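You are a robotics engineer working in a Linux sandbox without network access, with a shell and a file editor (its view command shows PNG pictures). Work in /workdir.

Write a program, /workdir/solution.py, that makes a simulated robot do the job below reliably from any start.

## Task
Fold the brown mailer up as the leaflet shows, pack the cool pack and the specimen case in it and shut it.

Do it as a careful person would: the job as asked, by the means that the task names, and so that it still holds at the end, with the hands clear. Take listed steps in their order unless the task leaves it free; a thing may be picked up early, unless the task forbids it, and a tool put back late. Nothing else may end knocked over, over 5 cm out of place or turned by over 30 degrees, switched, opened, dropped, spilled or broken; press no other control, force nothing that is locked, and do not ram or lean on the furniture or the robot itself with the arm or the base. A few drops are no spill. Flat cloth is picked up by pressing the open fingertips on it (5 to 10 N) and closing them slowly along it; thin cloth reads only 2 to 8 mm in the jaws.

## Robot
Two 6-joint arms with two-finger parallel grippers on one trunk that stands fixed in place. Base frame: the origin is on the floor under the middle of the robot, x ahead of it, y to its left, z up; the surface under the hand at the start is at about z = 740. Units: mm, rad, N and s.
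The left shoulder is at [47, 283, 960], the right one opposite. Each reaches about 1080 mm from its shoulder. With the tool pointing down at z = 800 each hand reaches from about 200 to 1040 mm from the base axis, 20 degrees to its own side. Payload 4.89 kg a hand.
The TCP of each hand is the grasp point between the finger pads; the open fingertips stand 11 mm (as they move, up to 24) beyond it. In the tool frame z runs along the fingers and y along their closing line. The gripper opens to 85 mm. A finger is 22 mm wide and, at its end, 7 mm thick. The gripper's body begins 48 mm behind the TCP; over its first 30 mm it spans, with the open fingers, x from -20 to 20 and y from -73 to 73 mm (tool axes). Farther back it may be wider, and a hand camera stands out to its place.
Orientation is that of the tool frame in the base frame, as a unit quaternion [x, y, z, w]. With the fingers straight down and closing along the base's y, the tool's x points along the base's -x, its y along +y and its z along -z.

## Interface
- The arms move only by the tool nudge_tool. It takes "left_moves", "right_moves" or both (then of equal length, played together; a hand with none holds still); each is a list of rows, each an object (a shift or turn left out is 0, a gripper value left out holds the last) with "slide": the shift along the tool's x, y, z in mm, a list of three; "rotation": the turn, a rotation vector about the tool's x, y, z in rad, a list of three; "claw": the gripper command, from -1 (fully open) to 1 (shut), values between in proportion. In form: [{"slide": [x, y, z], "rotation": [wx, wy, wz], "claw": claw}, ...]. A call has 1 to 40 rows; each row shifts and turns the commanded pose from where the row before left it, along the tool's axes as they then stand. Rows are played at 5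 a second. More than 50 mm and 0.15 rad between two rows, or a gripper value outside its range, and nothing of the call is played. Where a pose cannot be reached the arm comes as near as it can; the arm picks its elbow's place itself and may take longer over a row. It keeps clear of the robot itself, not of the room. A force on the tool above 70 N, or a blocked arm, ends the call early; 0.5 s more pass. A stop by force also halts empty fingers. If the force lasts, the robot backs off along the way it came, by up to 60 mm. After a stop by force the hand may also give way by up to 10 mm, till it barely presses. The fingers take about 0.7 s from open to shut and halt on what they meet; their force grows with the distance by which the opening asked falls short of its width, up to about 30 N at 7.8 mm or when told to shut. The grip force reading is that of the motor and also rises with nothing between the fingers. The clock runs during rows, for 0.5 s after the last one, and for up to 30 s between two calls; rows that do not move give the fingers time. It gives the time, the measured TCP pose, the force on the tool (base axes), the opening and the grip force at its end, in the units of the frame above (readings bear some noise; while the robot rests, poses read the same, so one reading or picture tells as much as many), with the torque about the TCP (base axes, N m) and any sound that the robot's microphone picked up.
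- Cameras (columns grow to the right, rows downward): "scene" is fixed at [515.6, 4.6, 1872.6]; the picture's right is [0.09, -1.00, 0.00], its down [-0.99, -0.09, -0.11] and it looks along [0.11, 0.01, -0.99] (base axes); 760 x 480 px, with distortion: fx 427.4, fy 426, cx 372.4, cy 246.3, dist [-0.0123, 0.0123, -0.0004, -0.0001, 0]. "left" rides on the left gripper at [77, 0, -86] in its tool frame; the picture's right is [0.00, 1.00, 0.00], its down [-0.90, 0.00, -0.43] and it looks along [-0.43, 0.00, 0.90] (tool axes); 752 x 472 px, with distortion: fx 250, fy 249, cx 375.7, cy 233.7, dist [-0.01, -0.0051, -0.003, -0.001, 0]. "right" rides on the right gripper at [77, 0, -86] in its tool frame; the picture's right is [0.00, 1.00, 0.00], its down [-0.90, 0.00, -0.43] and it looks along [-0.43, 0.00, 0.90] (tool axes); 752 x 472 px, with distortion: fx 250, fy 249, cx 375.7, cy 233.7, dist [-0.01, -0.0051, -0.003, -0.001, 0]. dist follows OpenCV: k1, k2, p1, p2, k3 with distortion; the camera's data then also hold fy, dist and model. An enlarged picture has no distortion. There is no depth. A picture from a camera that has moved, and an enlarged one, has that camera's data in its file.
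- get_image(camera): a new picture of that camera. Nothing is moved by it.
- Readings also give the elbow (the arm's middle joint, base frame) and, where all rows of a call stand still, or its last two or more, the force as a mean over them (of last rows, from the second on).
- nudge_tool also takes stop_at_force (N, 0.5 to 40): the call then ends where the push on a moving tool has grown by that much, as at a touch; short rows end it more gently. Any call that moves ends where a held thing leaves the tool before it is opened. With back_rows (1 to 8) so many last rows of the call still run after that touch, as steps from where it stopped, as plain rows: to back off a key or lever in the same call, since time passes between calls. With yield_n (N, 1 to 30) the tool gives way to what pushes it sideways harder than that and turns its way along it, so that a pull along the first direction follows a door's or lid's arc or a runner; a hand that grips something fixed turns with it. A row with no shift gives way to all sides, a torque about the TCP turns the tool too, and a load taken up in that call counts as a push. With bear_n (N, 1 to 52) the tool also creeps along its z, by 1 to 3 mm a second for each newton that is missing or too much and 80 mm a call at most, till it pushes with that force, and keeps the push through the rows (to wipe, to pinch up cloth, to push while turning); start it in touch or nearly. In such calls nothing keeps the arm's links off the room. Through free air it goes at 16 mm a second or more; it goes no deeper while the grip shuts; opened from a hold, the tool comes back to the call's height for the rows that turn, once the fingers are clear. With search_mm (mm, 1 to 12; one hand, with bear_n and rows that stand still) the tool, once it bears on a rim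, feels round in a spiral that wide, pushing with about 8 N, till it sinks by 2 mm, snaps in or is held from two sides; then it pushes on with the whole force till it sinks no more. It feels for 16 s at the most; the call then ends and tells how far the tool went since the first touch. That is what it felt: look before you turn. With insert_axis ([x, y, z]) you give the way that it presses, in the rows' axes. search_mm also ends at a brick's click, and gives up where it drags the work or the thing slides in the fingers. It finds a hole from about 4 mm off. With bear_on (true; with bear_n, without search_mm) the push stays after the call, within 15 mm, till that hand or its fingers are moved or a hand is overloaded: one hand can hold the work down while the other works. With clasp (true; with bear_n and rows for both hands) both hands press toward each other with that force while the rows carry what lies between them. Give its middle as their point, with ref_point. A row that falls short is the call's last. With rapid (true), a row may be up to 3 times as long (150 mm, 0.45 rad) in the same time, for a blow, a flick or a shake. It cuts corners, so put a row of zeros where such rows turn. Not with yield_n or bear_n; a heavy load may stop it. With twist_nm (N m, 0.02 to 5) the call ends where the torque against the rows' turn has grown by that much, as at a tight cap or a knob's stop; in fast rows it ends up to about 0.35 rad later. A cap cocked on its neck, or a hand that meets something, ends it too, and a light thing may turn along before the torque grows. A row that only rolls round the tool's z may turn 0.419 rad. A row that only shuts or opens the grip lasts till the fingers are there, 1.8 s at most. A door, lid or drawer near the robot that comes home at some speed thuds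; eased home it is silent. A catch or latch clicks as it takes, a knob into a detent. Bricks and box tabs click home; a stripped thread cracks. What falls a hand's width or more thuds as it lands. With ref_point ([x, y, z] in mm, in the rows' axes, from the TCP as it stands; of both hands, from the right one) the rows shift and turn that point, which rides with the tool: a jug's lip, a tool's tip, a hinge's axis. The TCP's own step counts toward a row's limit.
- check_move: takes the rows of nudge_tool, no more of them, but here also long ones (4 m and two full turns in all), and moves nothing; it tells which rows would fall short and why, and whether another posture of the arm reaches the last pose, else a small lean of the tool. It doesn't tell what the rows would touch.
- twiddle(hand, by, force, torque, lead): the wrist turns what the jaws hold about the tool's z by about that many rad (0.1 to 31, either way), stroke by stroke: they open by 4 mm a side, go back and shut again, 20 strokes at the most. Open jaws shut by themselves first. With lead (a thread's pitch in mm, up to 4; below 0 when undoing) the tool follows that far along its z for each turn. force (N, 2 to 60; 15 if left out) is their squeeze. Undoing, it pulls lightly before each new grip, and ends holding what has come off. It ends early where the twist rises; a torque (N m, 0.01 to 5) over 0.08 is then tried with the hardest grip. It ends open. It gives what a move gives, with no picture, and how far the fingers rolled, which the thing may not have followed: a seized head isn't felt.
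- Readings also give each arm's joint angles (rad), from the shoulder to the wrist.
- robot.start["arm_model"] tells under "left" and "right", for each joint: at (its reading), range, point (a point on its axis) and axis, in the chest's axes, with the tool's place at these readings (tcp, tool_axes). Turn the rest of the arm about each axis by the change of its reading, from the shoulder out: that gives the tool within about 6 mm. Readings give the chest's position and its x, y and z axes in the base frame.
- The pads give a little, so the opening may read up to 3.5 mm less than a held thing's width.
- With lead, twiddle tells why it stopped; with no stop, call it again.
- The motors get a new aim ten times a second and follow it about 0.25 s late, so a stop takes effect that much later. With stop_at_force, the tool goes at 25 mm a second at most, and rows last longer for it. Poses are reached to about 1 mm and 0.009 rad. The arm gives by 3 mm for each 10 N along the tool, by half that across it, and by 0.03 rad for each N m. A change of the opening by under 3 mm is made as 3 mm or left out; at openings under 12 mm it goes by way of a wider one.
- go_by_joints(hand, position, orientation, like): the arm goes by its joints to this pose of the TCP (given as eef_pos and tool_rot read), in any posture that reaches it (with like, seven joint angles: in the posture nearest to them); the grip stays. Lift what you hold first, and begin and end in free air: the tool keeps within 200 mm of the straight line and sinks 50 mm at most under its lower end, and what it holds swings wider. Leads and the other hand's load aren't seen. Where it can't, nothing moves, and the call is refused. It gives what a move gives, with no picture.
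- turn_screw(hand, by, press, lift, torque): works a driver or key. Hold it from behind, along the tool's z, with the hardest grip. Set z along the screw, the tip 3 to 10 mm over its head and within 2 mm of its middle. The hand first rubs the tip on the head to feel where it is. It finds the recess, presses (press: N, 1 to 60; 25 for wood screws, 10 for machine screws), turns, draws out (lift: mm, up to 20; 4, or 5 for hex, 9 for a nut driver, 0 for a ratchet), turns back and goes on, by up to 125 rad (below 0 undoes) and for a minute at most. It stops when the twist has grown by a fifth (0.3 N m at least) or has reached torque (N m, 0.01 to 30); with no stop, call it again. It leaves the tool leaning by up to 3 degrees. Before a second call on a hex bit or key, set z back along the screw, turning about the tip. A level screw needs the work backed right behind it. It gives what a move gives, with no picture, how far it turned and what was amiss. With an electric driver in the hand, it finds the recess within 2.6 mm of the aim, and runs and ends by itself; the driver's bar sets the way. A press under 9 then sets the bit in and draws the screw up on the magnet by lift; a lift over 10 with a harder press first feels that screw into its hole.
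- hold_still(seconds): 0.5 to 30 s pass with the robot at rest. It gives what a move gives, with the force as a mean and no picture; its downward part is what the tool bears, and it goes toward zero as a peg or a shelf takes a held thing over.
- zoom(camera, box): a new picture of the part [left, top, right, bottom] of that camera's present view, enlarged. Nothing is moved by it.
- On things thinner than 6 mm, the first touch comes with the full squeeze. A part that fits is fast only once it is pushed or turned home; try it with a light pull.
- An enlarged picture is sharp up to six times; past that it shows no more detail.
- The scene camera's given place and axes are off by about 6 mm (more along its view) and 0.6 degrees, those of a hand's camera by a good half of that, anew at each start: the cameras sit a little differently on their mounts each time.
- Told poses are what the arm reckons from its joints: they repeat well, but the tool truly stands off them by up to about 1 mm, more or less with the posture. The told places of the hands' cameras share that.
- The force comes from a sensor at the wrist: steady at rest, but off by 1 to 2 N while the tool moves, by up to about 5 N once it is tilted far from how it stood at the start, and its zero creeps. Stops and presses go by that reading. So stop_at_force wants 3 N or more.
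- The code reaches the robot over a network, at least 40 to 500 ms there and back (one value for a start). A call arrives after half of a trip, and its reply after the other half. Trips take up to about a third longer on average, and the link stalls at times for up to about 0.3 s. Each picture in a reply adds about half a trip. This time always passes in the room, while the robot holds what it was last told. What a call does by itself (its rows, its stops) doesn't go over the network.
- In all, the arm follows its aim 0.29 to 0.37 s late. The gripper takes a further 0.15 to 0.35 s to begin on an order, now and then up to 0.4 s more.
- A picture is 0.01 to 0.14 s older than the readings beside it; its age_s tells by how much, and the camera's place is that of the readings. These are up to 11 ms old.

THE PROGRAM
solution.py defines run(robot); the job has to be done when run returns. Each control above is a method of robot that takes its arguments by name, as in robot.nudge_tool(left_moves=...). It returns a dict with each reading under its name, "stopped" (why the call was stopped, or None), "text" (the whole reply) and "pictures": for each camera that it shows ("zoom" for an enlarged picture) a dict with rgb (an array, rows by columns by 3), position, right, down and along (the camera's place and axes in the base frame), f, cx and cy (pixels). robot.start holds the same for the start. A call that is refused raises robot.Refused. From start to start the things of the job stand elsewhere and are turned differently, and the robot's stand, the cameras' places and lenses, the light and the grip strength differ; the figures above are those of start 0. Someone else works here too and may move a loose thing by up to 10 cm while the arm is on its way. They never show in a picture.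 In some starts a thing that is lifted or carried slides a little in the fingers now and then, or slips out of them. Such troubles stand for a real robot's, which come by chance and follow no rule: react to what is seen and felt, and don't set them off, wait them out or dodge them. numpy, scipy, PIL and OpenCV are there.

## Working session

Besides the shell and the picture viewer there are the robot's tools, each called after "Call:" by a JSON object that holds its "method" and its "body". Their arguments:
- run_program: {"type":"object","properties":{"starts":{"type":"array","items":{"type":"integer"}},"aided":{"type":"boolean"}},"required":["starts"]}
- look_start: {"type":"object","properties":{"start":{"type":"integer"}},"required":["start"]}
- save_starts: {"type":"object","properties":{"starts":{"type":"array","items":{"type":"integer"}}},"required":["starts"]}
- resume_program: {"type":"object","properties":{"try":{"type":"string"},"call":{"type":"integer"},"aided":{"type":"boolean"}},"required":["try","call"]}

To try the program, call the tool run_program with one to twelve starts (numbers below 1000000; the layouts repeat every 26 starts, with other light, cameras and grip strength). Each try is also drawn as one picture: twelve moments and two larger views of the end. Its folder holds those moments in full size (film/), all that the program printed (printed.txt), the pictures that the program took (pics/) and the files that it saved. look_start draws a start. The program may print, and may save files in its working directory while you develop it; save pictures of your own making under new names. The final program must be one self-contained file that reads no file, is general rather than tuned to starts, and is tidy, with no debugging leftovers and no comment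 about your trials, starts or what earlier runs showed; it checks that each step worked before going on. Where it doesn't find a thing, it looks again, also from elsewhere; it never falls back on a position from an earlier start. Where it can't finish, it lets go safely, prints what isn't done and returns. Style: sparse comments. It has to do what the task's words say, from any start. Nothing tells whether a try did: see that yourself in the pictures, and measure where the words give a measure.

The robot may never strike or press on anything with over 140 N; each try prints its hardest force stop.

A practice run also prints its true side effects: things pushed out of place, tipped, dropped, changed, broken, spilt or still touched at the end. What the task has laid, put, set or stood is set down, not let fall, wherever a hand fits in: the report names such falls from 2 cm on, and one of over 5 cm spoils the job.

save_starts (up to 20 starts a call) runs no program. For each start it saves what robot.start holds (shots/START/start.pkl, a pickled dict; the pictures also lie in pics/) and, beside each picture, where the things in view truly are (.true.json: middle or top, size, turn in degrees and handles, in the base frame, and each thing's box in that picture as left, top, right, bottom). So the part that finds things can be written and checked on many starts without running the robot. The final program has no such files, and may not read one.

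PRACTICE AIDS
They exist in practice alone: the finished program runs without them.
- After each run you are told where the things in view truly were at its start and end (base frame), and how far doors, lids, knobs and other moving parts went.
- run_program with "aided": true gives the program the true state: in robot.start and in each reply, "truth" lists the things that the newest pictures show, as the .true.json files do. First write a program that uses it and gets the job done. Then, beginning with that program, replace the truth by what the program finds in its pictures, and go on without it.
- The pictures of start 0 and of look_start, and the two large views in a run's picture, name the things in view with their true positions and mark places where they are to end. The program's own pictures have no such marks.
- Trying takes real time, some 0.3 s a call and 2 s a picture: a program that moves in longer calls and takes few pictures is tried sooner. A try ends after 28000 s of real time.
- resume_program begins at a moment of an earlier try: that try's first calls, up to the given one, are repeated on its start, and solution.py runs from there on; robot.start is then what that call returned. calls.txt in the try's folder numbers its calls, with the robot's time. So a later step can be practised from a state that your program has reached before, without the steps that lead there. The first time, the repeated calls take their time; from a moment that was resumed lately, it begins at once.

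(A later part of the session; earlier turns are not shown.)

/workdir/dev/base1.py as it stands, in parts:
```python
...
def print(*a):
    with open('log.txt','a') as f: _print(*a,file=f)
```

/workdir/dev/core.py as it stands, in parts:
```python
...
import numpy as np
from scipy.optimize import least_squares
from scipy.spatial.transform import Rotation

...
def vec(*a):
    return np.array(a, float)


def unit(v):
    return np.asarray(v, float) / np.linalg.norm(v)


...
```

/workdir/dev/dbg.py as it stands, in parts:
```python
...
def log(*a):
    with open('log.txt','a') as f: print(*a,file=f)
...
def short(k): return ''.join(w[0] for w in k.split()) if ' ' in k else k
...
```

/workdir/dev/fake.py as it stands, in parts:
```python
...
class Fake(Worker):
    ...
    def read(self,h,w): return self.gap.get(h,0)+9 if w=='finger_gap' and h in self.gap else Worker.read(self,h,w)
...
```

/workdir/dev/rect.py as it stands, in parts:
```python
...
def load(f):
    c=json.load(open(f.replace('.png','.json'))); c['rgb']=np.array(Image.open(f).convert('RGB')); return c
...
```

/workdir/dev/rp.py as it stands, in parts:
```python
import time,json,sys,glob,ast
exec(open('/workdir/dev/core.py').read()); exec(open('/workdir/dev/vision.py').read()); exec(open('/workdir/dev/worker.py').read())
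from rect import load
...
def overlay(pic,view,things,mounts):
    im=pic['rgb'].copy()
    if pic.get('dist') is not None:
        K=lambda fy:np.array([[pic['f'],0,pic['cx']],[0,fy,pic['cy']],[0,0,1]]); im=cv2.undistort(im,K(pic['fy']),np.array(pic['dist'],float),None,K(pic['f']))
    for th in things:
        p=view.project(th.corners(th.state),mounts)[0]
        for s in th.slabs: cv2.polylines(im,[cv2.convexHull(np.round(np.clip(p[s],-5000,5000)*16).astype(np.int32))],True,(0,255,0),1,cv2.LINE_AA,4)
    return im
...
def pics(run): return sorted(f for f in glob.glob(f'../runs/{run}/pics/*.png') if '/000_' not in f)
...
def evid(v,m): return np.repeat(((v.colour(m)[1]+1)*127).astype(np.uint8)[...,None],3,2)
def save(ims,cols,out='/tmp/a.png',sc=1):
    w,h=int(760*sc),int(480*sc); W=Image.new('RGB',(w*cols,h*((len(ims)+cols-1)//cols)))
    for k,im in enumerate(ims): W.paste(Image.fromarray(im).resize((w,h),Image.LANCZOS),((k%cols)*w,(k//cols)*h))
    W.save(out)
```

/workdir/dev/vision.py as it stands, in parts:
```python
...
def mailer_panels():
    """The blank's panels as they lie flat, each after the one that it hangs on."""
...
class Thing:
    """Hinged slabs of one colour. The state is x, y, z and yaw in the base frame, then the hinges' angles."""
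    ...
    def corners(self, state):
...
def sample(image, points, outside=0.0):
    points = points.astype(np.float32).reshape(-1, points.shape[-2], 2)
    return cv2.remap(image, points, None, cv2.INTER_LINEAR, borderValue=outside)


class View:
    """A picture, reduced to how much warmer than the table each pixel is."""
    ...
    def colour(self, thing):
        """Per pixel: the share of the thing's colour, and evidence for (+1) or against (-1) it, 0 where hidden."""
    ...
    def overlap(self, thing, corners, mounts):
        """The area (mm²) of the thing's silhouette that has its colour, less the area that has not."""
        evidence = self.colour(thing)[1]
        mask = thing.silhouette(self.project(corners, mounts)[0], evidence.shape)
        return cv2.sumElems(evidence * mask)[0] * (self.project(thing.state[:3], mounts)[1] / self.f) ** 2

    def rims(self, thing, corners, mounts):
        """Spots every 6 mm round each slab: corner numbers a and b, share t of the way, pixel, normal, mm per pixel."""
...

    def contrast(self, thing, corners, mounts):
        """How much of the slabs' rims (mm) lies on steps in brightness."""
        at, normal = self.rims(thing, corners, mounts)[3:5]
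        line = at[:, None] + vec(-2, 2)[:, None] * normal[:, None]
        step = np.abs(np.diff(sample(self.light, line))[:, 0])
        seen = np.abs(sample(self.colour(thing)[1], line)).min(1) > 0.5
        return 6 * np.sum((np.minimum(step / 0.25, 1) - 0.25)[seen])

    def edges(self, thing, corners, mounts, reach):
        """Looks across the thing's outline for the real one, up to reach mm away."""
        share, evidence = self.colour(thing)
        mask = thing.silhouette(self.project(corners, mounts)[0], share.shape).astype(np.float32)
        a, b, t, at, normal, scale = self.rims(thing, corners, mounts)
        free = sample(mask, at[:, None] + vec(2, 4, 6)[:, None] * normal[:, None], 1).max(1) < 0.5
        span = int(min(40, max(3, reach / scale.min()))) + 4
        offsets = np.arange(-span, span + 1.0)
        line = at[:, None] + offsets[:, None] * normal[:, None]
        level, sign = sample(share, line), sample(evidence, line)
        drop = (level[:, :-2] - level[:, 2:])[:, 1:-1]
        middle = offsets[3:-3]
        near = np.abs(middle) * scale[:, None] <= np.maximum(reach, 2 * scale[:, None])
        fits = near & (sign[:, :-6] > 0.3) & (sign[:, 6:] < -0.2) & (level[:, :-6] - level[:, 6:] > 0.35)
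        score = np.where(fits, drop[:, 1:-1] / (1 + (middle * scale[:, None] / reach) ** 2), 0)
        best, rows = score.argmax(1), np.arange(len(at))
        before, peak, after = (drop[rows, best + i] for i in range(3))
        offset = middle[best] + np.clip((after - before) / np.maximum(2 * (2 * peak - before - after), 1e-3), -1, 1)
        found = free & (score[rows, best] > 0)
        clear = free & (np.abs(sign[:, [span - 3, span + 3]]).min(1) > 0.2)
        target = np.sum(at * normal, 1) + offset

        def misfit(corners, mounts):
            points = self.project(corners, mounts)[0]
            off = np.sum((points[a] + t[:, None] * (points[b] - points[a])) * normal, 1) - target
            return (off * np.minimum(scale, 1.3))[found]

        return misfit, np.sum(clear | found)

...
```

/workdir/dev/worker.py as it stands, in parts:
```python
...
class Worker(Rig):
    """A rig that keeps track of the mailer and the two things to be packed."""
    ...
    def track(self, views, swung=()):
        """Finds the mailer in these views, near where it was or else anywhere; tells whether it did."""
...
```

```bash
cd /workdir/runs; cat > ../dev/lg.sh <<'E'
#!/bin/bash
# lg.sh RUN FROM [TO]
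sed -n "/^== $2 /,/^== ${3:-99} /p" /workdir/runs/$1/log.txt | grep -v "^      spot\|^      fit\|^room" | sed 's/  */ /g; s/\[ /[/g; s/ \]/]/g' | cut -c1-${W:-230}
E
chmod +x ../dev/lg.sh; ../dev/lg.sh 041_start2 11
```

```text
== 11 roll the right wall in call 243 t 464.0 real 1115
drift [-0.4 -0.1 -3.2]
[247] t471 seen [641.6 -2.8 -92.] err [-0.1 0.6 0.] fw=76/73 bw=71/71 row=41/40 riw=31 rfe=86/86 rbe=86/85 rw=44 low=43/40 liw=30/32 lfe=90/88 lbe=84/83
[249] in t 478.1 l [-6.1 -0.1 2.4] F[-2.5 -7. 30.3] g0.0 | r [79.9 1.8 70.2] F[-0.5 2.4 3.8] g62.7
[250] over t 480.5 l [-6.1 -0.1 2.4] F[-2.1 -7.1 30.4] g0.0 | r [76.2 14.1 51.1] F[-0.8 -0.2 2.6] g48.3
[254] ears t 488.5 l [-97.3 0.6 53.6] F[-0.8 -0.1 6.7] g29.6 | r [76.3 14.6 50.] F[-0. 1.3 1.3] g47.9
[255] down t 492.9 l [-97.4 0.3 52.9] F[0.2 0.2 5.7] g29.6 | r [92.3 17.3 23.3] F[-1.7 1.6 3.5] g13.3
[257] palm 10 t 496.7 l [-97.4 0.1 52.9] F[-0. 0.2 4.8] g29.6 | r [94.5 17.3 22.1] F[0.8 -0.6 19.2] g9.1
[258] palm 14 t 498.0 l [-97.4 -0. 52.9] F[0.1 0.3 4.7] g29.6 | r [94.4 17.6 20.9] F[1.9 -1.5 24.9] g9.1
[259] palm 18 t 499.3 l [-97.4 -0.1 52.9] F[0.1 0.3 4.4] g29.6 | r [94.3 17.6 19.8] F[2.4 -2.5 31.3] g9.1
[260] palm 22 t 500.5 l [-97.5 -0.1 52.9] F[-0. 0.2 4.3] g29.6 | r [94.6 17.7 18.] F[2.3 -2.8 36.1] g9.5
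 # 261 nudge_tool ['heard: click, click']
[261] palm 26 t 501.8 l [-97.3 -0.4 52.2] F[-0. 0.4 2.7] g29.6 | r [94.5 17.6 17.1] F[2.9 -3.4 43.4] g9.5
[269] t515 seen [642.6 -3.4 -91.6] err [0.9 0.3 0.4] fw=88 bw=87 row=90/90 rwt=87/85 riw=90/94 rfe=85/90 rbe=85/90 rw=45/42 low=39/39 liw=30/32 lfe=90/86 lbe=86/82
== 12 roll the left wall in call 269 t 515.1 real 1247
drift [-1. -0.5 -0.8]
[273] t525 seen [642.7 -3.7 -91.6] err [1.1 -0. 0.4] fw=87/88 bw=88/87 row=89/90 rwt=87/85 riw=90/94 rfe=85 rbe=85/90 rw=46/42 low=39/39 liw=30/32 lfe=90/86 lbe=86/82
[276] in t 533.6 l [-80.1 3.3 68.3] F[-2.8 -0.9 2.7] g62.3 | r [38.7 -18.5 4.1] F[2.1 -6. 30.1] g0.0
[277] over t 536.1 l [-76.3 15.3 49.4] F[-1.5 -0.9 2.9] g47.9 | r [38.6 -18.5 4.1] F[2. -6.1 30.5] g0.0
[278] down t 540.4 l [-93.5 18.9 23.1] F[0.4 1. 6.9] g13.7 | r [38.5 -18.4 4.1] F[2.1 -5.8 30.1] g0.0
[280] palm 10 t 544.2 l [-95.2 19.1 21.3] F[-5.5 -2.1 24.] g9.1 | r [38.6 -18.4 4.1] F[2. -4.7 29.1] g0.0
[281] palm 14 t 545.4 l [-95.4 19.1 19.9] F[-6.2 -2.6 29.4] g9.1 | r [38.5 -18.3 4.1] F[1.8 -4.4 28.8] g0.0
[282] palm 18 t 546.7 l [-95.3 19.3 19.1] F[-4.4 -1.2 36.1] g9.5 | r [38.6 -18.3 4.1] F[1.6 -4.2 28.7] g0.0
[283] palm 22 t 548.0 l [-95.7 19.3 17.3] F[-3.7 -1.5 42.] g9.5 | r [38.6 -18.3 4.1] F[1.6 -3.9 28.3] g0.0
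 # 284 nudge_tool ['heard: click, click']
[284] palm 26 t 549.3 l [-95.6 18.8 15.3] F[-3.3 -0.5 48.1] g9.5 | r [38.6 -18.3 4.1] F[1.5 -4.1 28.3] g0.0
[293] t562 seen [643.2 -3.5 -91.7] err [0.8 0.2 0.3] fw=89/89 bw=89/89 row=89/90 rwt=87/85 riw=90/95 rfe=85 rbe=85 rw=44/42 low=89/90 lwt=89/87 liw=90/93 lfe=90/90 lbe=86/90
== 13 pack the cool pack call 293 t 562.0 real 1376
[297] t567 seen [643.1 -3.4 -91.8] err [0.8 0.2 0.2] fw=89/89 bw=89/89 row=89/90 rwt=87/85 riw=90/95 rfe=85 rbe=85 rw=44/42 low=89/90 lwt=88/87 liw=90/93 lfe=89 lbe=83
[297] cool pack True [785.7 398.7 740. -0.1] err [-0.3 -1.3 0. -0.1 0.]
[300] cool pack True [786.1 399.8 740. 1.] err [0.1 -0.2 0. 1. 0.]
[303] gripped t 577.5 l [-406.8 129.5 5.] F[0.5 0.4 -0.7] g52.1 | r [210.9 -50. 209.4] F[-0.7 0.9 0.8] g0.0
[307] cool pack True [649. 17.4 816. -2.] err [3. -0.6 -6. -0. 0.]
slid [0.9 2.2 0.] -0.23967750134297994
[309] down t 590.3 l [-21.6 0. 3.7] F[0.3 0.3 0.3] g52.1 | r [210.1 -50.5 209.4] F[-0.4 0.9 0.9] g0.0
[313] cool pack True [642.6 17.9 743. -2.1] err [-1.4 -0.1 0. -0.1 0.]
packed [-21.3 -1.2 3.] 89.71471228624051
== 14 pack the specimen case call 317 t 601.6 real 1455
[321] t604 seen [643.1 -3.5 -91.7] err [0.8 0.2 0.3] fw=89/89 bw=89/89 row=90/90 rwt=87/85 riw=90/95 rfe=85/90 rbe=85 rw=44/42 low=89/90 lwt=88/87 liw=90/93 lfe=89/90 lbe=82
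[321] specimen case True [829. -401.1 740. 0.1] err [3. -0.1 0. 0.1 0.]
[325] specimen case True [828. -400. 740. 0.3] err [2. 1. 0. 0.3 0.]
[328] gripped t 616.1 l [-210.4 -50.1 210.1] F[0.1 -0.1 0.] g0.0 | r [390.8 196. 5.4] F[0.5 0.8 -0.8] g44.1
[332] specimen case True [646. -24.6 816. -1.7] err [2. 1.4 -3. 0.3 0.]
slid [-1. 0.5 0.] 0.01604567662955869
[334] down t 628.8 l [-210.4 -50.2 210.1] F[0. -0.2 0.2] g0.0 | r [21.8 2.2 4.8] F[0.1 0.4 0.8] g44.1
[338] specimen case True [644.1 -24.7 743. -1.8] err [0.1 1.3 0. 0.2 0.]
packed [21.2 1.6 3.] 89.89580075986359
[342] t635 seen [643.1 -3.4 -91.7] err [0.8 0.3 0.3] fw=89/89 bw=89/89 row=90/90 rwt=88/85 riw=90/95 rfe=85/90 rbe=85 rw=44/42 low=89/90 lwt=87/87 liw=90/93 lfe=88/90 lbe=83
== 15 fold the right wing call 342 t 635.0 real 1525
drift [0.2 0.3 -2.2]
[346] t642 seen [643. -2.4 -91.8] err [0.6 1.2 0.2] fw=89/89 bw=89/89 row=87/90 rwt=86/85 riw=90/95 rfe=84 rbe=84 rw=43/42 low=90/90 lwt=86/87 liw=90/93 lfe=86 lbe=83
[355] squeezed t 669.2 l [-102.8 -13.5 59.9] F[-0.8 -4.3 33.8] g0.0 | r [57.1 57.3 124.2] F[-0.3 1.9 4.2] g15.6
[363] t682 seen [644.3 -2.8 -91.6] err [0.3 0.9 0.2] fw=89/89 bw=90/89 row=88/90 rwt=86/85 riw=90/95 rfe=84 rbe=84 rw=97/95 low=89/90 lwt=86/87 liw=90/93 lfe=84 lbe=83
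== 16 fold the left wing call 363 t 681.6 real 1650
drift [-0.4 0.3 -1.7]
[367] t689 seen [644.4 -3.5 -91.5] err [0.4 0.2 0.4] fw=89/89 bw=90/89 row=90/90 rwt=86/85 riw=90/95 rfe=84 rbe=84 rw=96/95 low=89/90 lwt=84/87 liw=90/93 lfe=82 lbe=82
[375] squeezed t 718.4 l [-55.5 56.5 125.8] F[-2.1 -0.3 2.8] g15.6 | r [103.3 -13.8 60.7] F[-0.3 -4.4 35.1] g0.0
[384] t730 seen [644.9 -3.4 -91.5] err [-0.1 0.3 0.4] fw=89/90 bw=91/89 row=89/90 rwt=86/85 riw=90/95 rfe=85 rbe=85 rw=98/95 low=89/90 lwt=84/87 liw=90/93 lfe=83 lbe=82 lw=98/95
== 17 bend the tuck flap call 384 t 730.0 real 1798
drift [-0.9 1.2 -1.7]
[388] t738 seen [645.4 -3.7 -91.4] err [0.4 -0. 0.5] fw=89/90 bw=90/89 row=90/90 rwt=86/85 riw=90/95 rfe=84 rbe=85 rw=98/95 low=89/90 lwt=83/87 liw=90/93 lfe=82 lbe=82 lw=97/95
[392] 88 t 756.2 l [19.8 49.7 183.7] F[-3. -0.1 4.6] g7.6 | r [102.9 -14.1 60.7] F[-0.4 -4.1 35.2] g0.0
[399] t767 seen [645.5 -3.3 -91.4] err [0.5 0.4 0.4] fw=89/90 bw=91/90 flap=43/44 row=89/90 rwt=86/85 riw=90/95 rfe=84 rbe=85 rw=99/95 low=89/90 lwt=83/86 liw=90/93 lfe=83 lbe=83 lw=99/95
== 18 shut the lid call 399 t 767.0 real 1907
drift [-0.8 1. -1.4]
[403] t774 seen [645.6 -3.9 -91.4] err [0.6 -0.2 0.5] fw=89/90 bw=91/90 flap=43/44 row=89/90 rwt=87/85 riw=90/95 rfe=83 rbe=85 rw=99/95 low=89/90 lwt=82/86 liw=90/93 lfe=82 lbe=82 lw=96/95
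[406] tucked t 785.7 l [20.4 -17.1 82.9] F[-0.7 -1.3 6.6] g50.2 | r [102.7 -14. 61.] F[-0.3 -4.4 34.6] g0.0
[409] closed t 792.1 l [20.5 -40.5 83.2] F[0.9 -1.7 6.] g32.3 | r [102.8 -13.9 61.] F[0.1 -3.3 33.7] g0.0
 # 410 nudge_tool ['stopped in row 3 (left hand): the held thing left the tool; the commanded pose is now the measured one']
[415] t798 seen [646.2 -3.9 -91.1] err [0.6 -0.2 0.1] fw=89/89 bw=90/90 lid=92/64 flap=84/102 row=89/90 rwt=85/85 riw=90/95 rfe=86 rbe=86 rw=99/95 low=89/90 lwt=81/86 liw=90/93 lfe=82 lbe=82 lw=96/95
real 1998 t 797.8
```

```bash
cd /workdir/runs; ../dev/lg.sh 041_start5 11 | grep -v "^\[.*\] \(in\|over\)"; ../dev/lg.sh 041_start17 11 | tail -9
```

```text
== 11 roll the right wall in call 246 t 495.1 real 1268
drift [0.4 0.8 -2.9]
[250] t503 seen [640.2 -0.9 -92.4] err [-0.5 0.1 -0.] fw=75/73 bw=72/71 row=40/40 riw=32 rfe=86/87 rbe=86/85 rw=43 low=40/40 liw=31/33 lfe=91/87 lbe=85/84
[258] ears t 523.1 l [-97. 0.9 52.9] F[-0. 1.1 5.] g30.4 | r [76.3 15.8 49.4] F[-0. 0.7 1.] g48.3
[259] down t 526.6 l [-97. 0.8 52.8] F[-0.6 1.3 4.1] g30.7 | r [92.4 19.6 25.8] F[-3.4 2.8 7.5] g12.8
[261] palm 10 t 529.9 l [-97.1 0.4 52.7] F[0. 1.4 3.4] g30.7 | r [93.9 19.5 23.5] F[-1.7 0.5 24.6] g9.3
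[262] palm 14 t 531.2 l [-97. 0.3 52.6] F[-0.3 1.3 3.4] g30.7 | r [94. 19.5 23.2] F[0.9 1.4 32.6] g9.3
[263] palm 18 t 532.5 l [-97. 0.1 52.6] F[-0.2 1.2 3.2] g30.7 | r [94. 19.5 23.1] F[-0.2 -1.2 38.8] g9.3
[264] palm 22 t 533.8 l [-97. 0. 52.6] F[-0.3 1.3 3.2] g30.7 | r [94. 19.7 22.8] F[2.9 -0.9 47.1] g9.3
[265] palm 26 t 535.1 l [-97. -0.1 52.6] F[-0.6 1.3 2.9] g30.7 | r [94.2 19.8 20.7] F[3.6 -1.1 51.1] g9.3
[266] palm 30 t 536.5 l [-97.1 -0.2 52.6] F[-0.4 1.2 2.8] g30.7 | r [94.2 19.7 19.6] F[3.9 -1.6 56.2] g9.6
 # 267 nudge_tool ['heard: click, click']
[267] palm 34 t 537.8 l [-97.2 -0.5 52.5] F[-0.8 1.2 1.8] g30.4 | r [93.9 19.6 17.9] F[4.2 -1.8 62.1] g9.6
[276] t552 seen [640.4 -0.7 -92.5] err [0. 0.3 0.3] fw=89 bw=87 row=90/90 rwt=69/88 riw=90/91 rfe=85/90 rbe=84/90 rw=37/35 low=39/39 liw=32/33 lfe=91/86 lbe=87/83
== 12 roll the left wall in call 276 t 552.5 real 1421
drift [0.5 0.2 5.9]
[282] t564 seen [640.5 -1.9 -92.3] err [0.1 -0.9 0.5] fw=88/88 bw=88/88 row=91/90 rwt=70/95 riw=90/85 rfe=84 rbe=84/90 rw=37/35 low=38/39 liw=32 lfe=91/86 lbe=87/83
[290] ears t 585.8 l [-76.6 15.2 49.9] F[0.5 3.9 2.7] g48.3 | r [95.6 -0.8 63.4] F[-1. -5.2 25.3] g31.7
 # 291 nudge_tool ['stopped in row 5 (left hand): the held thing left the tool; the commanded pose is now the measured one']
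[292] down t 590.7 l [-91.7 18.3 24.8] F[6.5 3.4 8.1] g12.2 | r [95.4 -0.4 63.5] F[-1.1 -0.2 3.2] g29.4
[294] palm 10 t 594.0 l [-94.4 18.3 22.2] F[3.7 0.9 24.5] g9.3 | r [95.5 -0.7 63.5] F[-1.7 0.2 2.1] g29.4
[295] palm 14 t 595.3 l [-94.3 18.4 22.2] F[2.1 1.6 32.2] g9.3 | r [95.6 -0.8 63.5] F[-1.2 0.2 2.1] g29.4
[296] palm 18 t 596.6 l [-94.3 18.5 21.9] F[2. 0.9 38.8] g9.3 | r [95.6 -0.9 63.5] F[-0.6 0.1 1.7] g29.4
[297] palm 22 t 598.0 l [-94.3 18.6 21.7] F[0.7 -0.6 46.6] g9.3 | r [95.6 -1. 63.7] F[-0.2 -0. 1.4] g29.4
[298] palm 26 t 599.3 l [-94.4 18.7 21.4] F[-0. -1.4 54.7] g9.3 | r [95.6 -1.2 63.8] F[-0.3 -0.1 0.9] g29.4
[299] palm 30 t 600.6 l [-94.4 18.7 21.1] F[-0.8 -2. 61.] g9.3 | r [95.6 -1.3 63.8] F[-0.6 -0.4 0.8] g29.4
FAILED tabs
[301] t 604.3 l [-94.8 19.1 20.8] F[3.8 4.7 2.9] g9.3 | r [95.6 -0.1 65.] F[-0.2 -0.6 4.5] g30.1
real 1575 t 604.3
[237] palm 14 t 466.7 l [-97. 1.5 54.2] F[-0.1 1.1 5.7] g29.4 | r [94.4 18.7 19.9] F[4.1 -2.6 30.3] g9.3
[238] palm 18 t 467.9 l [-97.1 1.1 54.1] F[-0.3 0.2 5.4] g29.4 | r [94.5 18.6 19.2] F[4.8 -3.6 36.6] g9.3
 # 239 nudge_tool ['heard: click, click']
[239] palm 22 t 469.2 l [-97. 1. 54.] F[-0.3 -0.3 4.3] g29.4 | r [94.4 18.4 16.9] F[4. -3.8 42.3] g9.6
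[248] t482 seen [638.3 4.4 -89.3] err [0.3 -0.2 -0.1] fw=88 bw=88 row=90/90 rwt=69/82 riw=90/97 rfe=84/90 rbe=84/90 rw=45/44 low=36/37 liw=32/34 lfe=90/87 lbe=87/83
== 12 roll the left wall in call 248 t 482.2 real 1186
FAILED a pose is out of reach
[251] t 490.8 l [-210.8 -50.6 210.6] F[-0.3 -0.3 0.2] g0.0 | r [6.5 0.6 13.] F[-2.4 -1.8 29.8] g0.0
real 1198 t 490.8
```

```bash
cd /workdir/runs; ../dev/lg.sh 041_start8 17 | cut -c1-160; ../dev/lg.sh 041_start8 11 13 | grep "palm\|down\|click" | cut -c1-130; ls 041_start2/pics | grep png | tail -5; python3 -c "
from PIL import Image
import glob
W=Image.new('RGB',(1500,760))
for j,s in enumerate((2,8)):
  for k,f in enumerate(sorted(glob.glob(f'041_start{s}/pics/*.png'))[-3:]):
    im=Image.open(f).convert('RGB'); b=(250,130,520,335) if 'scene' in f else (80,30,440,300) if 'left' in f else (320,30,680,300)
    W.paste(im.crop(b).resize((500,380),Image.LANCZOS),(k*500,j*380))
W.save('/tmp/a.png')"
```

```text
== 17 bend the tuck flap call 405 t 711.4 real 1782
drift [-0.1 0.6 -1.4]
[409] t718 seen [663. -1.1 -86.4] err [1.3 -0.1 0.5] fw=88/90 bw=91/89 row=90/90 rwt=96/83 riw=91/97 rfe=84 rbe=85 rw=99/94 low=89/90 lwt=88/84 liw=90/96 lfe=82
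[413] 88 t 735.6 l [20.1 47.7 184.4] F[-1. 0.6 2.3] g6.5 | r [103.5 -14.4 60.9] F[0.3 -7.2 34.6] g0.0
[420] t746 seen [662.9 -0.4 -86.3] err [0.9 0.6 0.4] fw=89/90 bw=92/90 flap=43/43 row=90/90 rwt=95/83 riw=91/97 rfe=85 rbe=86 rw=100/94 low=90/90 lwt=88/84 liw=
== 18 shut the lid call 420 t 746.4 real 1886
drift [-0.3 0.1 -1.3]
[424] t753 seen [663.3 -1.1 -86.3] err [1.3 -0.1 0.4] fw=88/90 bw=92/90 flap=43/43 row=90/90 rwt=96/83 riw=91/97 rfe=84 rbe=86 rw=102/94 low=89/90 lwt=88/84 liw
[426] tucked t 764.0 l [19.8 -18.1 82.4] F[0.1 1.7 3.5] g52.3 | r [103.1 -14.9 61.] F[0.7 -7.8 35.3] g0.0
 # 429 nudge_tool ['stopped in row 7 (left hand): the held thing left the tool; the commanded pose is now the measured one']
[430] closed t 771.5 l [19.9 -42.2 60.8] F[-0.2 0. 2.2] g0.0 | r [103.4 -14.5 60.8] F[0.9 -7. 35.3] g0.0
[436] t778 seen [662.9 -0.9 -86.3] err [0.3 0.1 0.6] fw=89/90 bw=92/91 lid=90/91 flap=86/88 row=90/90 rwt=96/83 riw=91/97 rfe=85 rbe=86 rw=102/94 low=90/90 lwt=
real 1982 t 777.9
[261] down t 476.1 l [-96.7 0.5 53.8] F[-0.4 0.6 5.7] g29.3 | r [92.5 18.3 24.1] F[-4.2 -0.3 3.8] g13.7
[263] palm 10 t 479.0 l [-96.7 0.4 53.7] F[-0.4 1.3 4.9] g28.8 | r [94.7 18.2 22.1] F[1.9 -1.6 21.1] g9.1
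[264] palm 14 t 480.1 l [-96.7 0.4 53.7] F[-0.4 1.5 4.8] g28.8 | r [94.7 18.7 20.9] F[2.8 -2.6 24.8] g9.1
[265] palm 18 t 481.3 l [-96.8 0.4 53.7] F[-0.6 1.8 4.4] g28.8 | r [94.4 18.7 19.9] F[3.6 -3.9 31.5] g9.1
[266] palm 22 t 482.4 l [-96.8 0.1 53.6] F[-0.7 1.7 4.1] g28.8 | r [94.8 18.8 18.7] F[3.6 -4.1 36.9] g9.1
 # 267 nudge_tool ['heard: click, click']
[267] palm 26 t 483.6 l [-96.9 -0.3 53.2] F[-0.6 1.2 3.] g28.8 | r [94.7 18.7 17.2] F[3.6 -4.2 41.9] g9.6
[284] down t 518.2 l [-93.5 17.6 23.8] F[0.6 1.7 4.7] g13.7 | r [39.6 -18.7 4.1] F[2.3 -8.5 30.6] g0.0
[286] palm 10 t 522.3 l [-95.2 17.8 21.7] F[-5.3 -2.1 21.9] g9.1 | r [39.6 -18.5 4.1] F[2.6 -7.2 29.5] g0.0
[287] palm 14 t 523.4 l [-95.3 18. 20.] F[-6.1 -2.2 26.8] g9.1 | r [39.6 -18.5 4.1] F[2.5 -7. 29.4] g0.0
[288] palm 18 t 524.5 l [-95.3 18. 19.2] F[-6.6 1. 34.4] g9.1 | r [39.6 -18.5 4.1] F[2.6 -6.6 29.] g0.0
[289] palm 22 t 525.7 l [-95.4 17.9 17.9] F[-7. 0.8 38.7] g9.6 | r [39.6 -18.5 4.1] F[2.5 -6.4 28.9] g0.0
 # 290 nudge_tool ['heard: click, click']
[290] palm 26 t 526.9 l [-95.5 17.9 16.5] F[-7. 0.6 44.9] g9.6 | r [39.7 -18.5 4.1] F[2.6 -6.3 28.6] g0.0
437_scene.png
438_left.png
448_scene.png
449_left.png
450_right.png
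```

View /tmp/a.png

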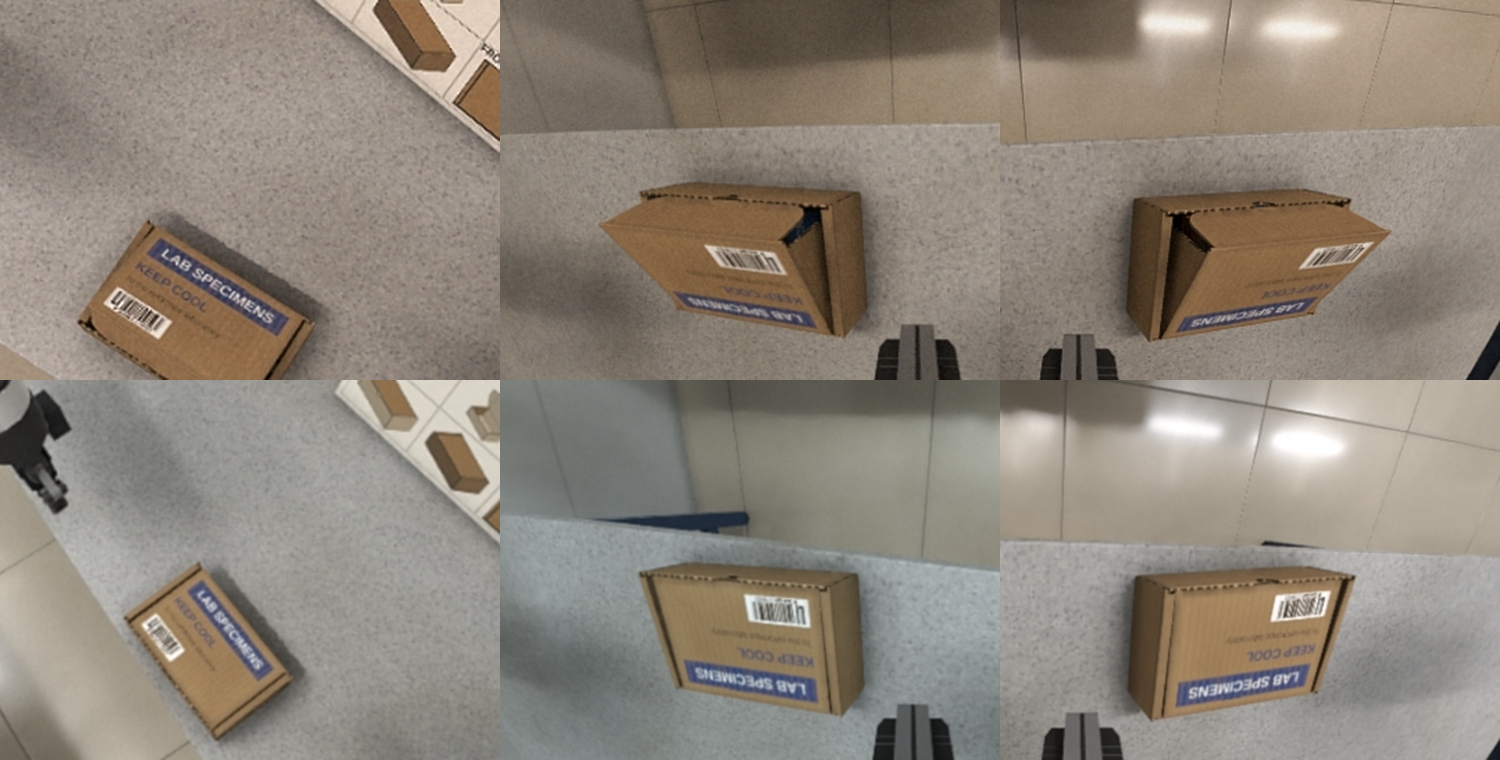

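```bash
cd /workdir/dev; python3 - <<'E'
s=open('vision.py').read()
old=s[s.index('    def contrast('):s.index('    def edges(')]
new='''    def contrast(self, thing, corners, mounts):
        """How much of the slabs' rims (mm), where no other slab covers them, lies on steps in brightness."""
        a, b, t, at, normal, _ = self.rims(thing, corners, mounts)
        line = at[:, None] + vec(-2, 2)[:, None] * normal[:, None]
        step = np.abs(np.diff(sample(self.light, line))[:, 0])
        seen = np.abs(sample(self.colour(thing)[1], line)).min(1) > 0.5
        rays = corners[a] + t[:, None] * (corners[b] - corners[a]) - self.position
        for solid in thing.slabs:
            face = corners[solid].reshape(2, -1, 3).mean(0) - self.position
            sides = rays @ np.cross(face, np.roll(face, 1, 0)).T
            up = unit(corners[solid[len(face)]] - corners[solid[0]])
            seen &= (np.abs(rays @ up) < abs(face[0] @ up) + 2) | (sides.min(1) * sides.max(1) < 0)
        return 6 * np.sum((np.minimum(step / 0.25, 1) - 0.25)[seen])

'''
s=s.replace(old,new)
open('vision.py','w').write(s)
E
cat > rc.py <<'E'
# rc.py RUN [nmin nmax] : replay recorded looks
from rp import *
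import rp
exec(open('/workdir/dev/dbg.py').read().split('def debug')[0].split('def short')[1].join(['def short','']))
rp.log=lambda *a:None
def cases(run):
    fs=pics(run)
    for l in open(f'../runs/{run}/cases.txt'):
        c=json.loads(l); c['files']=[fs[k] for k in c['k']]; yield c
def setup(c):
    w=Worker.__new__(Worker); w.mailer=Thing("mailer", mailer_panels(), 3, 0.36); w.mounts=np.array(c['mounts']); w.mount_doubt=c['doubt']
    P=[load(f) for f in c['files']]; V=[View(f.split('_')[-1][:-4],p,np.array(a)) for f,p,a in zip(c['files'],P,c['arms'])]
    return w,P,V
if __name__=='__main__':
  for run in sys.argv[1:]:
    for c in cases(run):
        if c['kind']!='track' or not c.get('swung'): continue
        w,P,V=setup(c); m=w.mailer; m.state=np.array(c['state']); T=c['T']
        sw=[p for p in c['swung'] if 'wall top' not in p]
        t0=time.process_time(); ok=w.track(V,sw)
        print(run[-2:],c['n'],ok,round(time.process_time()-t0,1),' '.join(f"{short(k)}={m[k]:.0f}"+(f"/{T[k]['now']:.0f}" if k in T else '') for k in sw),end=' | ')
    print()
E
(python3 rc.py 041_start2 041_start17 > /tmp/o1 &  python3 rc.py 041_start5 041_start8 >/tmp/o2; wait); sleep 20; cat /tmp/o1 /tmp/o2 | sed 's/True //g'
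```

```text
t2 75 1.4 rw=31/33 | t2 96 2.6 bw=48 rw=32/33 | t2 110 1.4 bw=76 | t2 131 1.3 riw=40/40 | t2 150 1.0 liw=41/40 | t2 171 0.9 fw=80 | t2 191 3.1 bw=70 fw=76 rbe=85/85 rfe=87/86 | t2 211 3.2 bw=71 fw=75 lbe=83/83 lfe=88/88 | t2 227 2.3 row=40/40 riw=32/33 | t2 243 2.4 low=40/40 liw=29/32 | t2 269 4.6 bw=87 fw=88 row=90/90 riw=97/94 | t2 293 4.6 bw=89/89 fw=89/89 low=89/90 liw=97/93 | t2 363 1.3 rw=97/95 | t2 384 1.3 lw=98/95 | t2 399 1.3 flap=43/44 | t2 415 2.4 lid=92/64 flap=84/102 | 
17 57 1.3 rw=30/32 | 17 77 2.5 bw=48 rw=30/32 | 17 91 1.4 bw=77 | 17 110 1.3 riw=41/41 | 17 129 1.3 liw=40/40 | 17 148 1.3 fw=80 | 17 168 4.4 bw=71 fw=74 rbe=84/84 rfe=87/86 | 17 188 3.3 bw=72 fw=74 lbe=84/84 lfe=90/88 | 17 204 1.7 row=40/39 riw=33/33 | 17 222 2.1 low=38/39 liw=32/34 | 17 248 3.3 bw=88 fw=88 row=90/90 riw=96/97 | 
t5 77 1.3 rw=30/33 | t5 97 2.5 bw=48 rw=30/33 | t5 111 1.4 bw=77 | t5 133 1.4 riw=40/40 | t5 152 1.4 liw=41/40 | t5 173 1.3 fw=80 | t5 194 4.7 bw=71 fw=75 rbe=85/85 rfe=87/87 | t5 214 4.8 bw=71 fw=75 lbe=85/84 lfe=90/87 | t5 230 2.5 row=40/40 riw=33/34 | t5 246 2.4 low=40/40 liw=31/33 | t5 276 3.8 bw=87 fw=89 row=89/90 riw=96/91 | 
t8 76 1.4 rw=30/32 | t8 99 2.5 bw=48 rw=31/33 | t8 113 1.4 bw=76 | t8 133 1.4 riw=40/39 | t8 152 1.4 liw=42/41 | t8 175 1.4 fw=79 | t8 195 4.7 bw=70 fw=75 rbe=85/84 rfe=87/85 | t8 216 4.6 bw=71 fw=74 lbe=84/83 lfe=88/87 | t8 233 1.9 row=38/39 riw=33/33 | t8 249 2.4 low=38/40 liw=34/33 | t8 276 4.5 bw=88 fw=88 row=90/90 riw=96/97 | t8 299 4.6 bw=90/89 fw=89/89 low=90/90 liw=93/96 | t8 383 1.3 rw=98/94 | t8 405 1.3 lw=99/94 | t8 420 1.3 flap=43/43 | t8 436 2.4 lid=90/91 flap=86/88 | 
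```

```bash
cd /workdir/dev; cat > t4.py <<'E'
from rc import *
c=[c for c in cases('041_start2') if c['n']==415][0]; w,P,V=setup(c); m=w.mailer; m.state=np.array(c['state'])
A=np.arange(48,112,4)
for v in V:
    o=[];k=[]
    for a in A:
        m['lid']=a; K=m.corners(m.state); o.append(v.overlap(m,K,w.mounts)); k.append(8*v.contrast(m,K,w.mounts))
    print(np.round(np.array(o)-max(o)).astype(int)); print('   ',np.round(np.array(k)-max(k)).astype(int))
m['lid']=64;m['flap']=102
save([overlay(p,v,[m],w.mounts)[30:330,150:600] for p,v in zip(P,V)]+[evid(v,m)[30:330,150:600] for v in V],3,sc=0.6)
E
python3 t4.py
```

```text
[ -121  -377  -841 -1094 -1272 -1362 -1264 -1041  -773  -306     0     0     0     0     0     0]
    [-2292 -3493 -3748 -3581 -4051 -4336 -4241 -3749 -3405 -2441     0  -722  -627  -762  -995 -1777]
[-3661 -2693 -1803  -888     0  -436 -1072 -1536 -1887 -2035 -2075 -2075 -2075 -2075 -2075 -2075]
    [ -622  -946 -1522 -1552  -907 -1984 -3146 -2809 -2011  -159     0  -446  -893 -1228 -1431 -1646]
[-3548 -2584 -1699  -801     0  -166  -319  -449  -521  -600  -619  -619  -619  -619  -619  -619]
    [-1342 -1395 -1501 -1097  -746 -1714 -2157 -1616 -1186   -63     0   -85  -675 -1162 -1347 -1613]
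```

View /tmp/a.png

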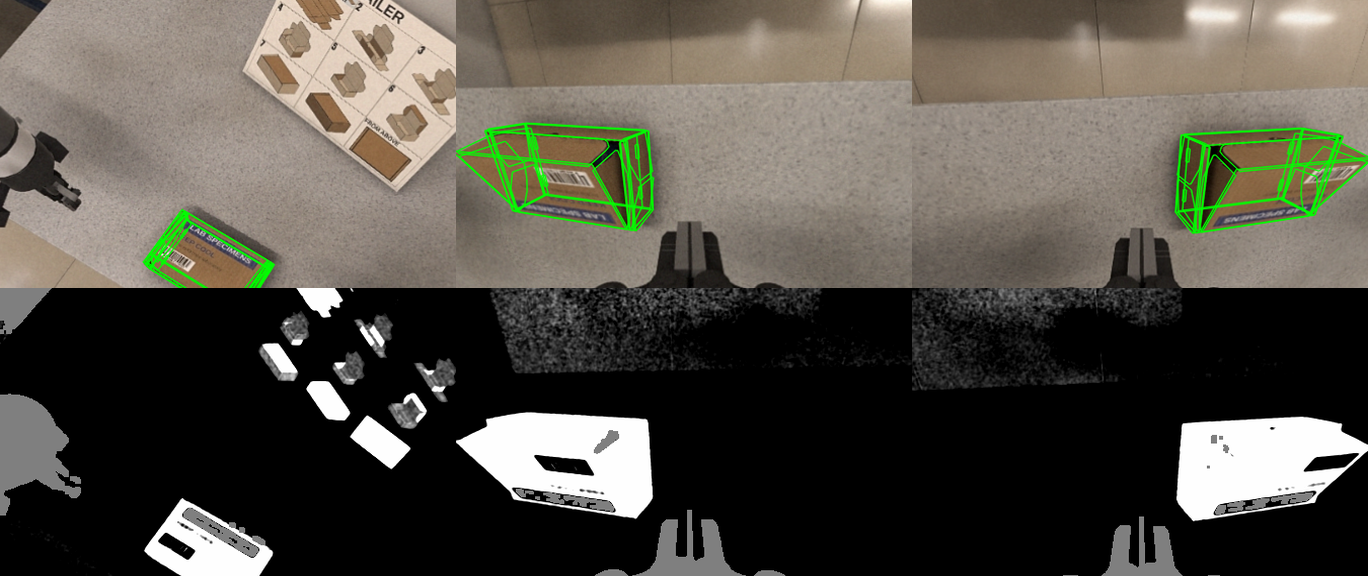

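```bash
cd /workdir/dev; python3 - <<'E'
s=open('vision.py').read()
s=s.replace("a, b, t, at, normal, _ = self.rims(thing, corners, mounts)\n        line = at[:, None] + vec(-2, 2)","a, b, t, at, normal, scale = self.rims(thing, corners, mounts)\n        line = at[:, None] + vec(-2, 2)")
s=s.replace('''        return 6 * np.sum((np.minimum(step / 0.25, 1) - 0.25)[seen])
''','''        crowd = KDTree(at[seen]).query_ball_point(at[seen], 4 / scale[seen], return_length=True)
        return 6 * np.sum((np.minimum(step[seen] / 0.25, 1) - 0.25) / crowd)
''')
open('vision.py','w').write(s)
s=open('core.py').read()
s=s.replace("from scipy.optimize import least_squares\n","from scipy.spatial import KDTree\n")
open('core.py','w').write(s)
E
sed -i "s/^A=np.arange/m['flap']=105; A=np.arange/" t4.py; python3 t4.py; sed -i "s/        t0=time.process_time(); ok=w.track/        if 'lid' in sw: m['flap']=105\n        t0=time.process_time(); ok=w.track/" rc.py; (python3 rc.py 041_start2 > /tmp/o1 &  python3 rc.py  041_start8 >/tmp/o2; wait); sleep 5; cat /tmp/o1 /tmp/o2 | sed 's/True //g'
```

```text
[-121  -64  -45   -8    0    0    0    0    0    0    0    0    0    0    0    0]
    [-962 -688    0 -107 -445 -501 -341 -316 -297 -230 -349 -336 -299 -367 -363 -501]
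[-3162 -2335 -1571  -744     0  -604 -1258 -1813 -2335 -2679 -2720 -2720 -2720 -2720 -2720 -2720]
    [ -751  -703  -543     0  -126  -872  -903  -852  -714  -594  -690 -1184 -1189 -1120 -1173 -1093]
[-3198 -2354 -1575  -761     0  -297  -529  -728  -936 -1133 -1152 -1152 -1152 -1152 -1152 -1152]
    [-1330 -1063  -867  -125     0  -789  -714  -551  -635  -616  -712  -953  -903  -951  -998 -1014]
t2 75 1.5 rw=31/33 | t2 96 2.9 bw=48 rw=32/33 | t2 110 1.6 bw=76 | t2 131 1.0 riw=40/40 | t2 150 1.4 liw=41/40 | t2 171 1.5 fw=80 | t2 191 5.3 bw=70 fw=76 rbe=85/85 rfe=87/86 | t2 211 5.4 bw=71 fw=75 lbe=83/83 lfe=88/88 | t2 227 2.8 row=41/40 riw=31/33 | t2 243 2.7 low=40/40 liw=29/32 | t2 269 5.2 bw=87 fw=88 row=89/90 riw=87/94 | t2 293 5.1 bw=89/89 fw=89/89 low=89/90 liw=90/93 | t2 363 1.3 rw=97/95 | t2 384 1.4 lw=98/95 | t2 399 1.4 flap=43/44 | t2 415 2.6 lid=64/64 flap=103/102 | 
t8 76 1.5 rw=30/32 | t8 99 2.9 bw=48 rw=31/33 | t8 113 1.6 bw=76 | t8 133 1.5 riw=40/39 | t8 152 1.2 liw=42/41 | t8 175 1.2 fw=79 | t8 195 3.7 bw=70 fw=75 rbe=85/84 rfe=87/85 | t8 216 4.0 bw=71 fw=74 lbe=84/83 lfe=88/87 | t8 233 2.1 row=38/39 riw=33/33 | t8 249 2.3 low=38/40 liw=34/33 | t8 276 5.2 bw=88 fw=88 row=90/90 riw=87/97 | t8 299 5.1 bw=90/89 fw=96/89 low=90/90 liw=87/96 | t8 383 1.4 rw=98/94 | t8 405 1.4 lw=99/94 | t8 420 1.4 flap=43/43 | t8 436 2.6 lid=90/91 flap=86/88 | 
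```

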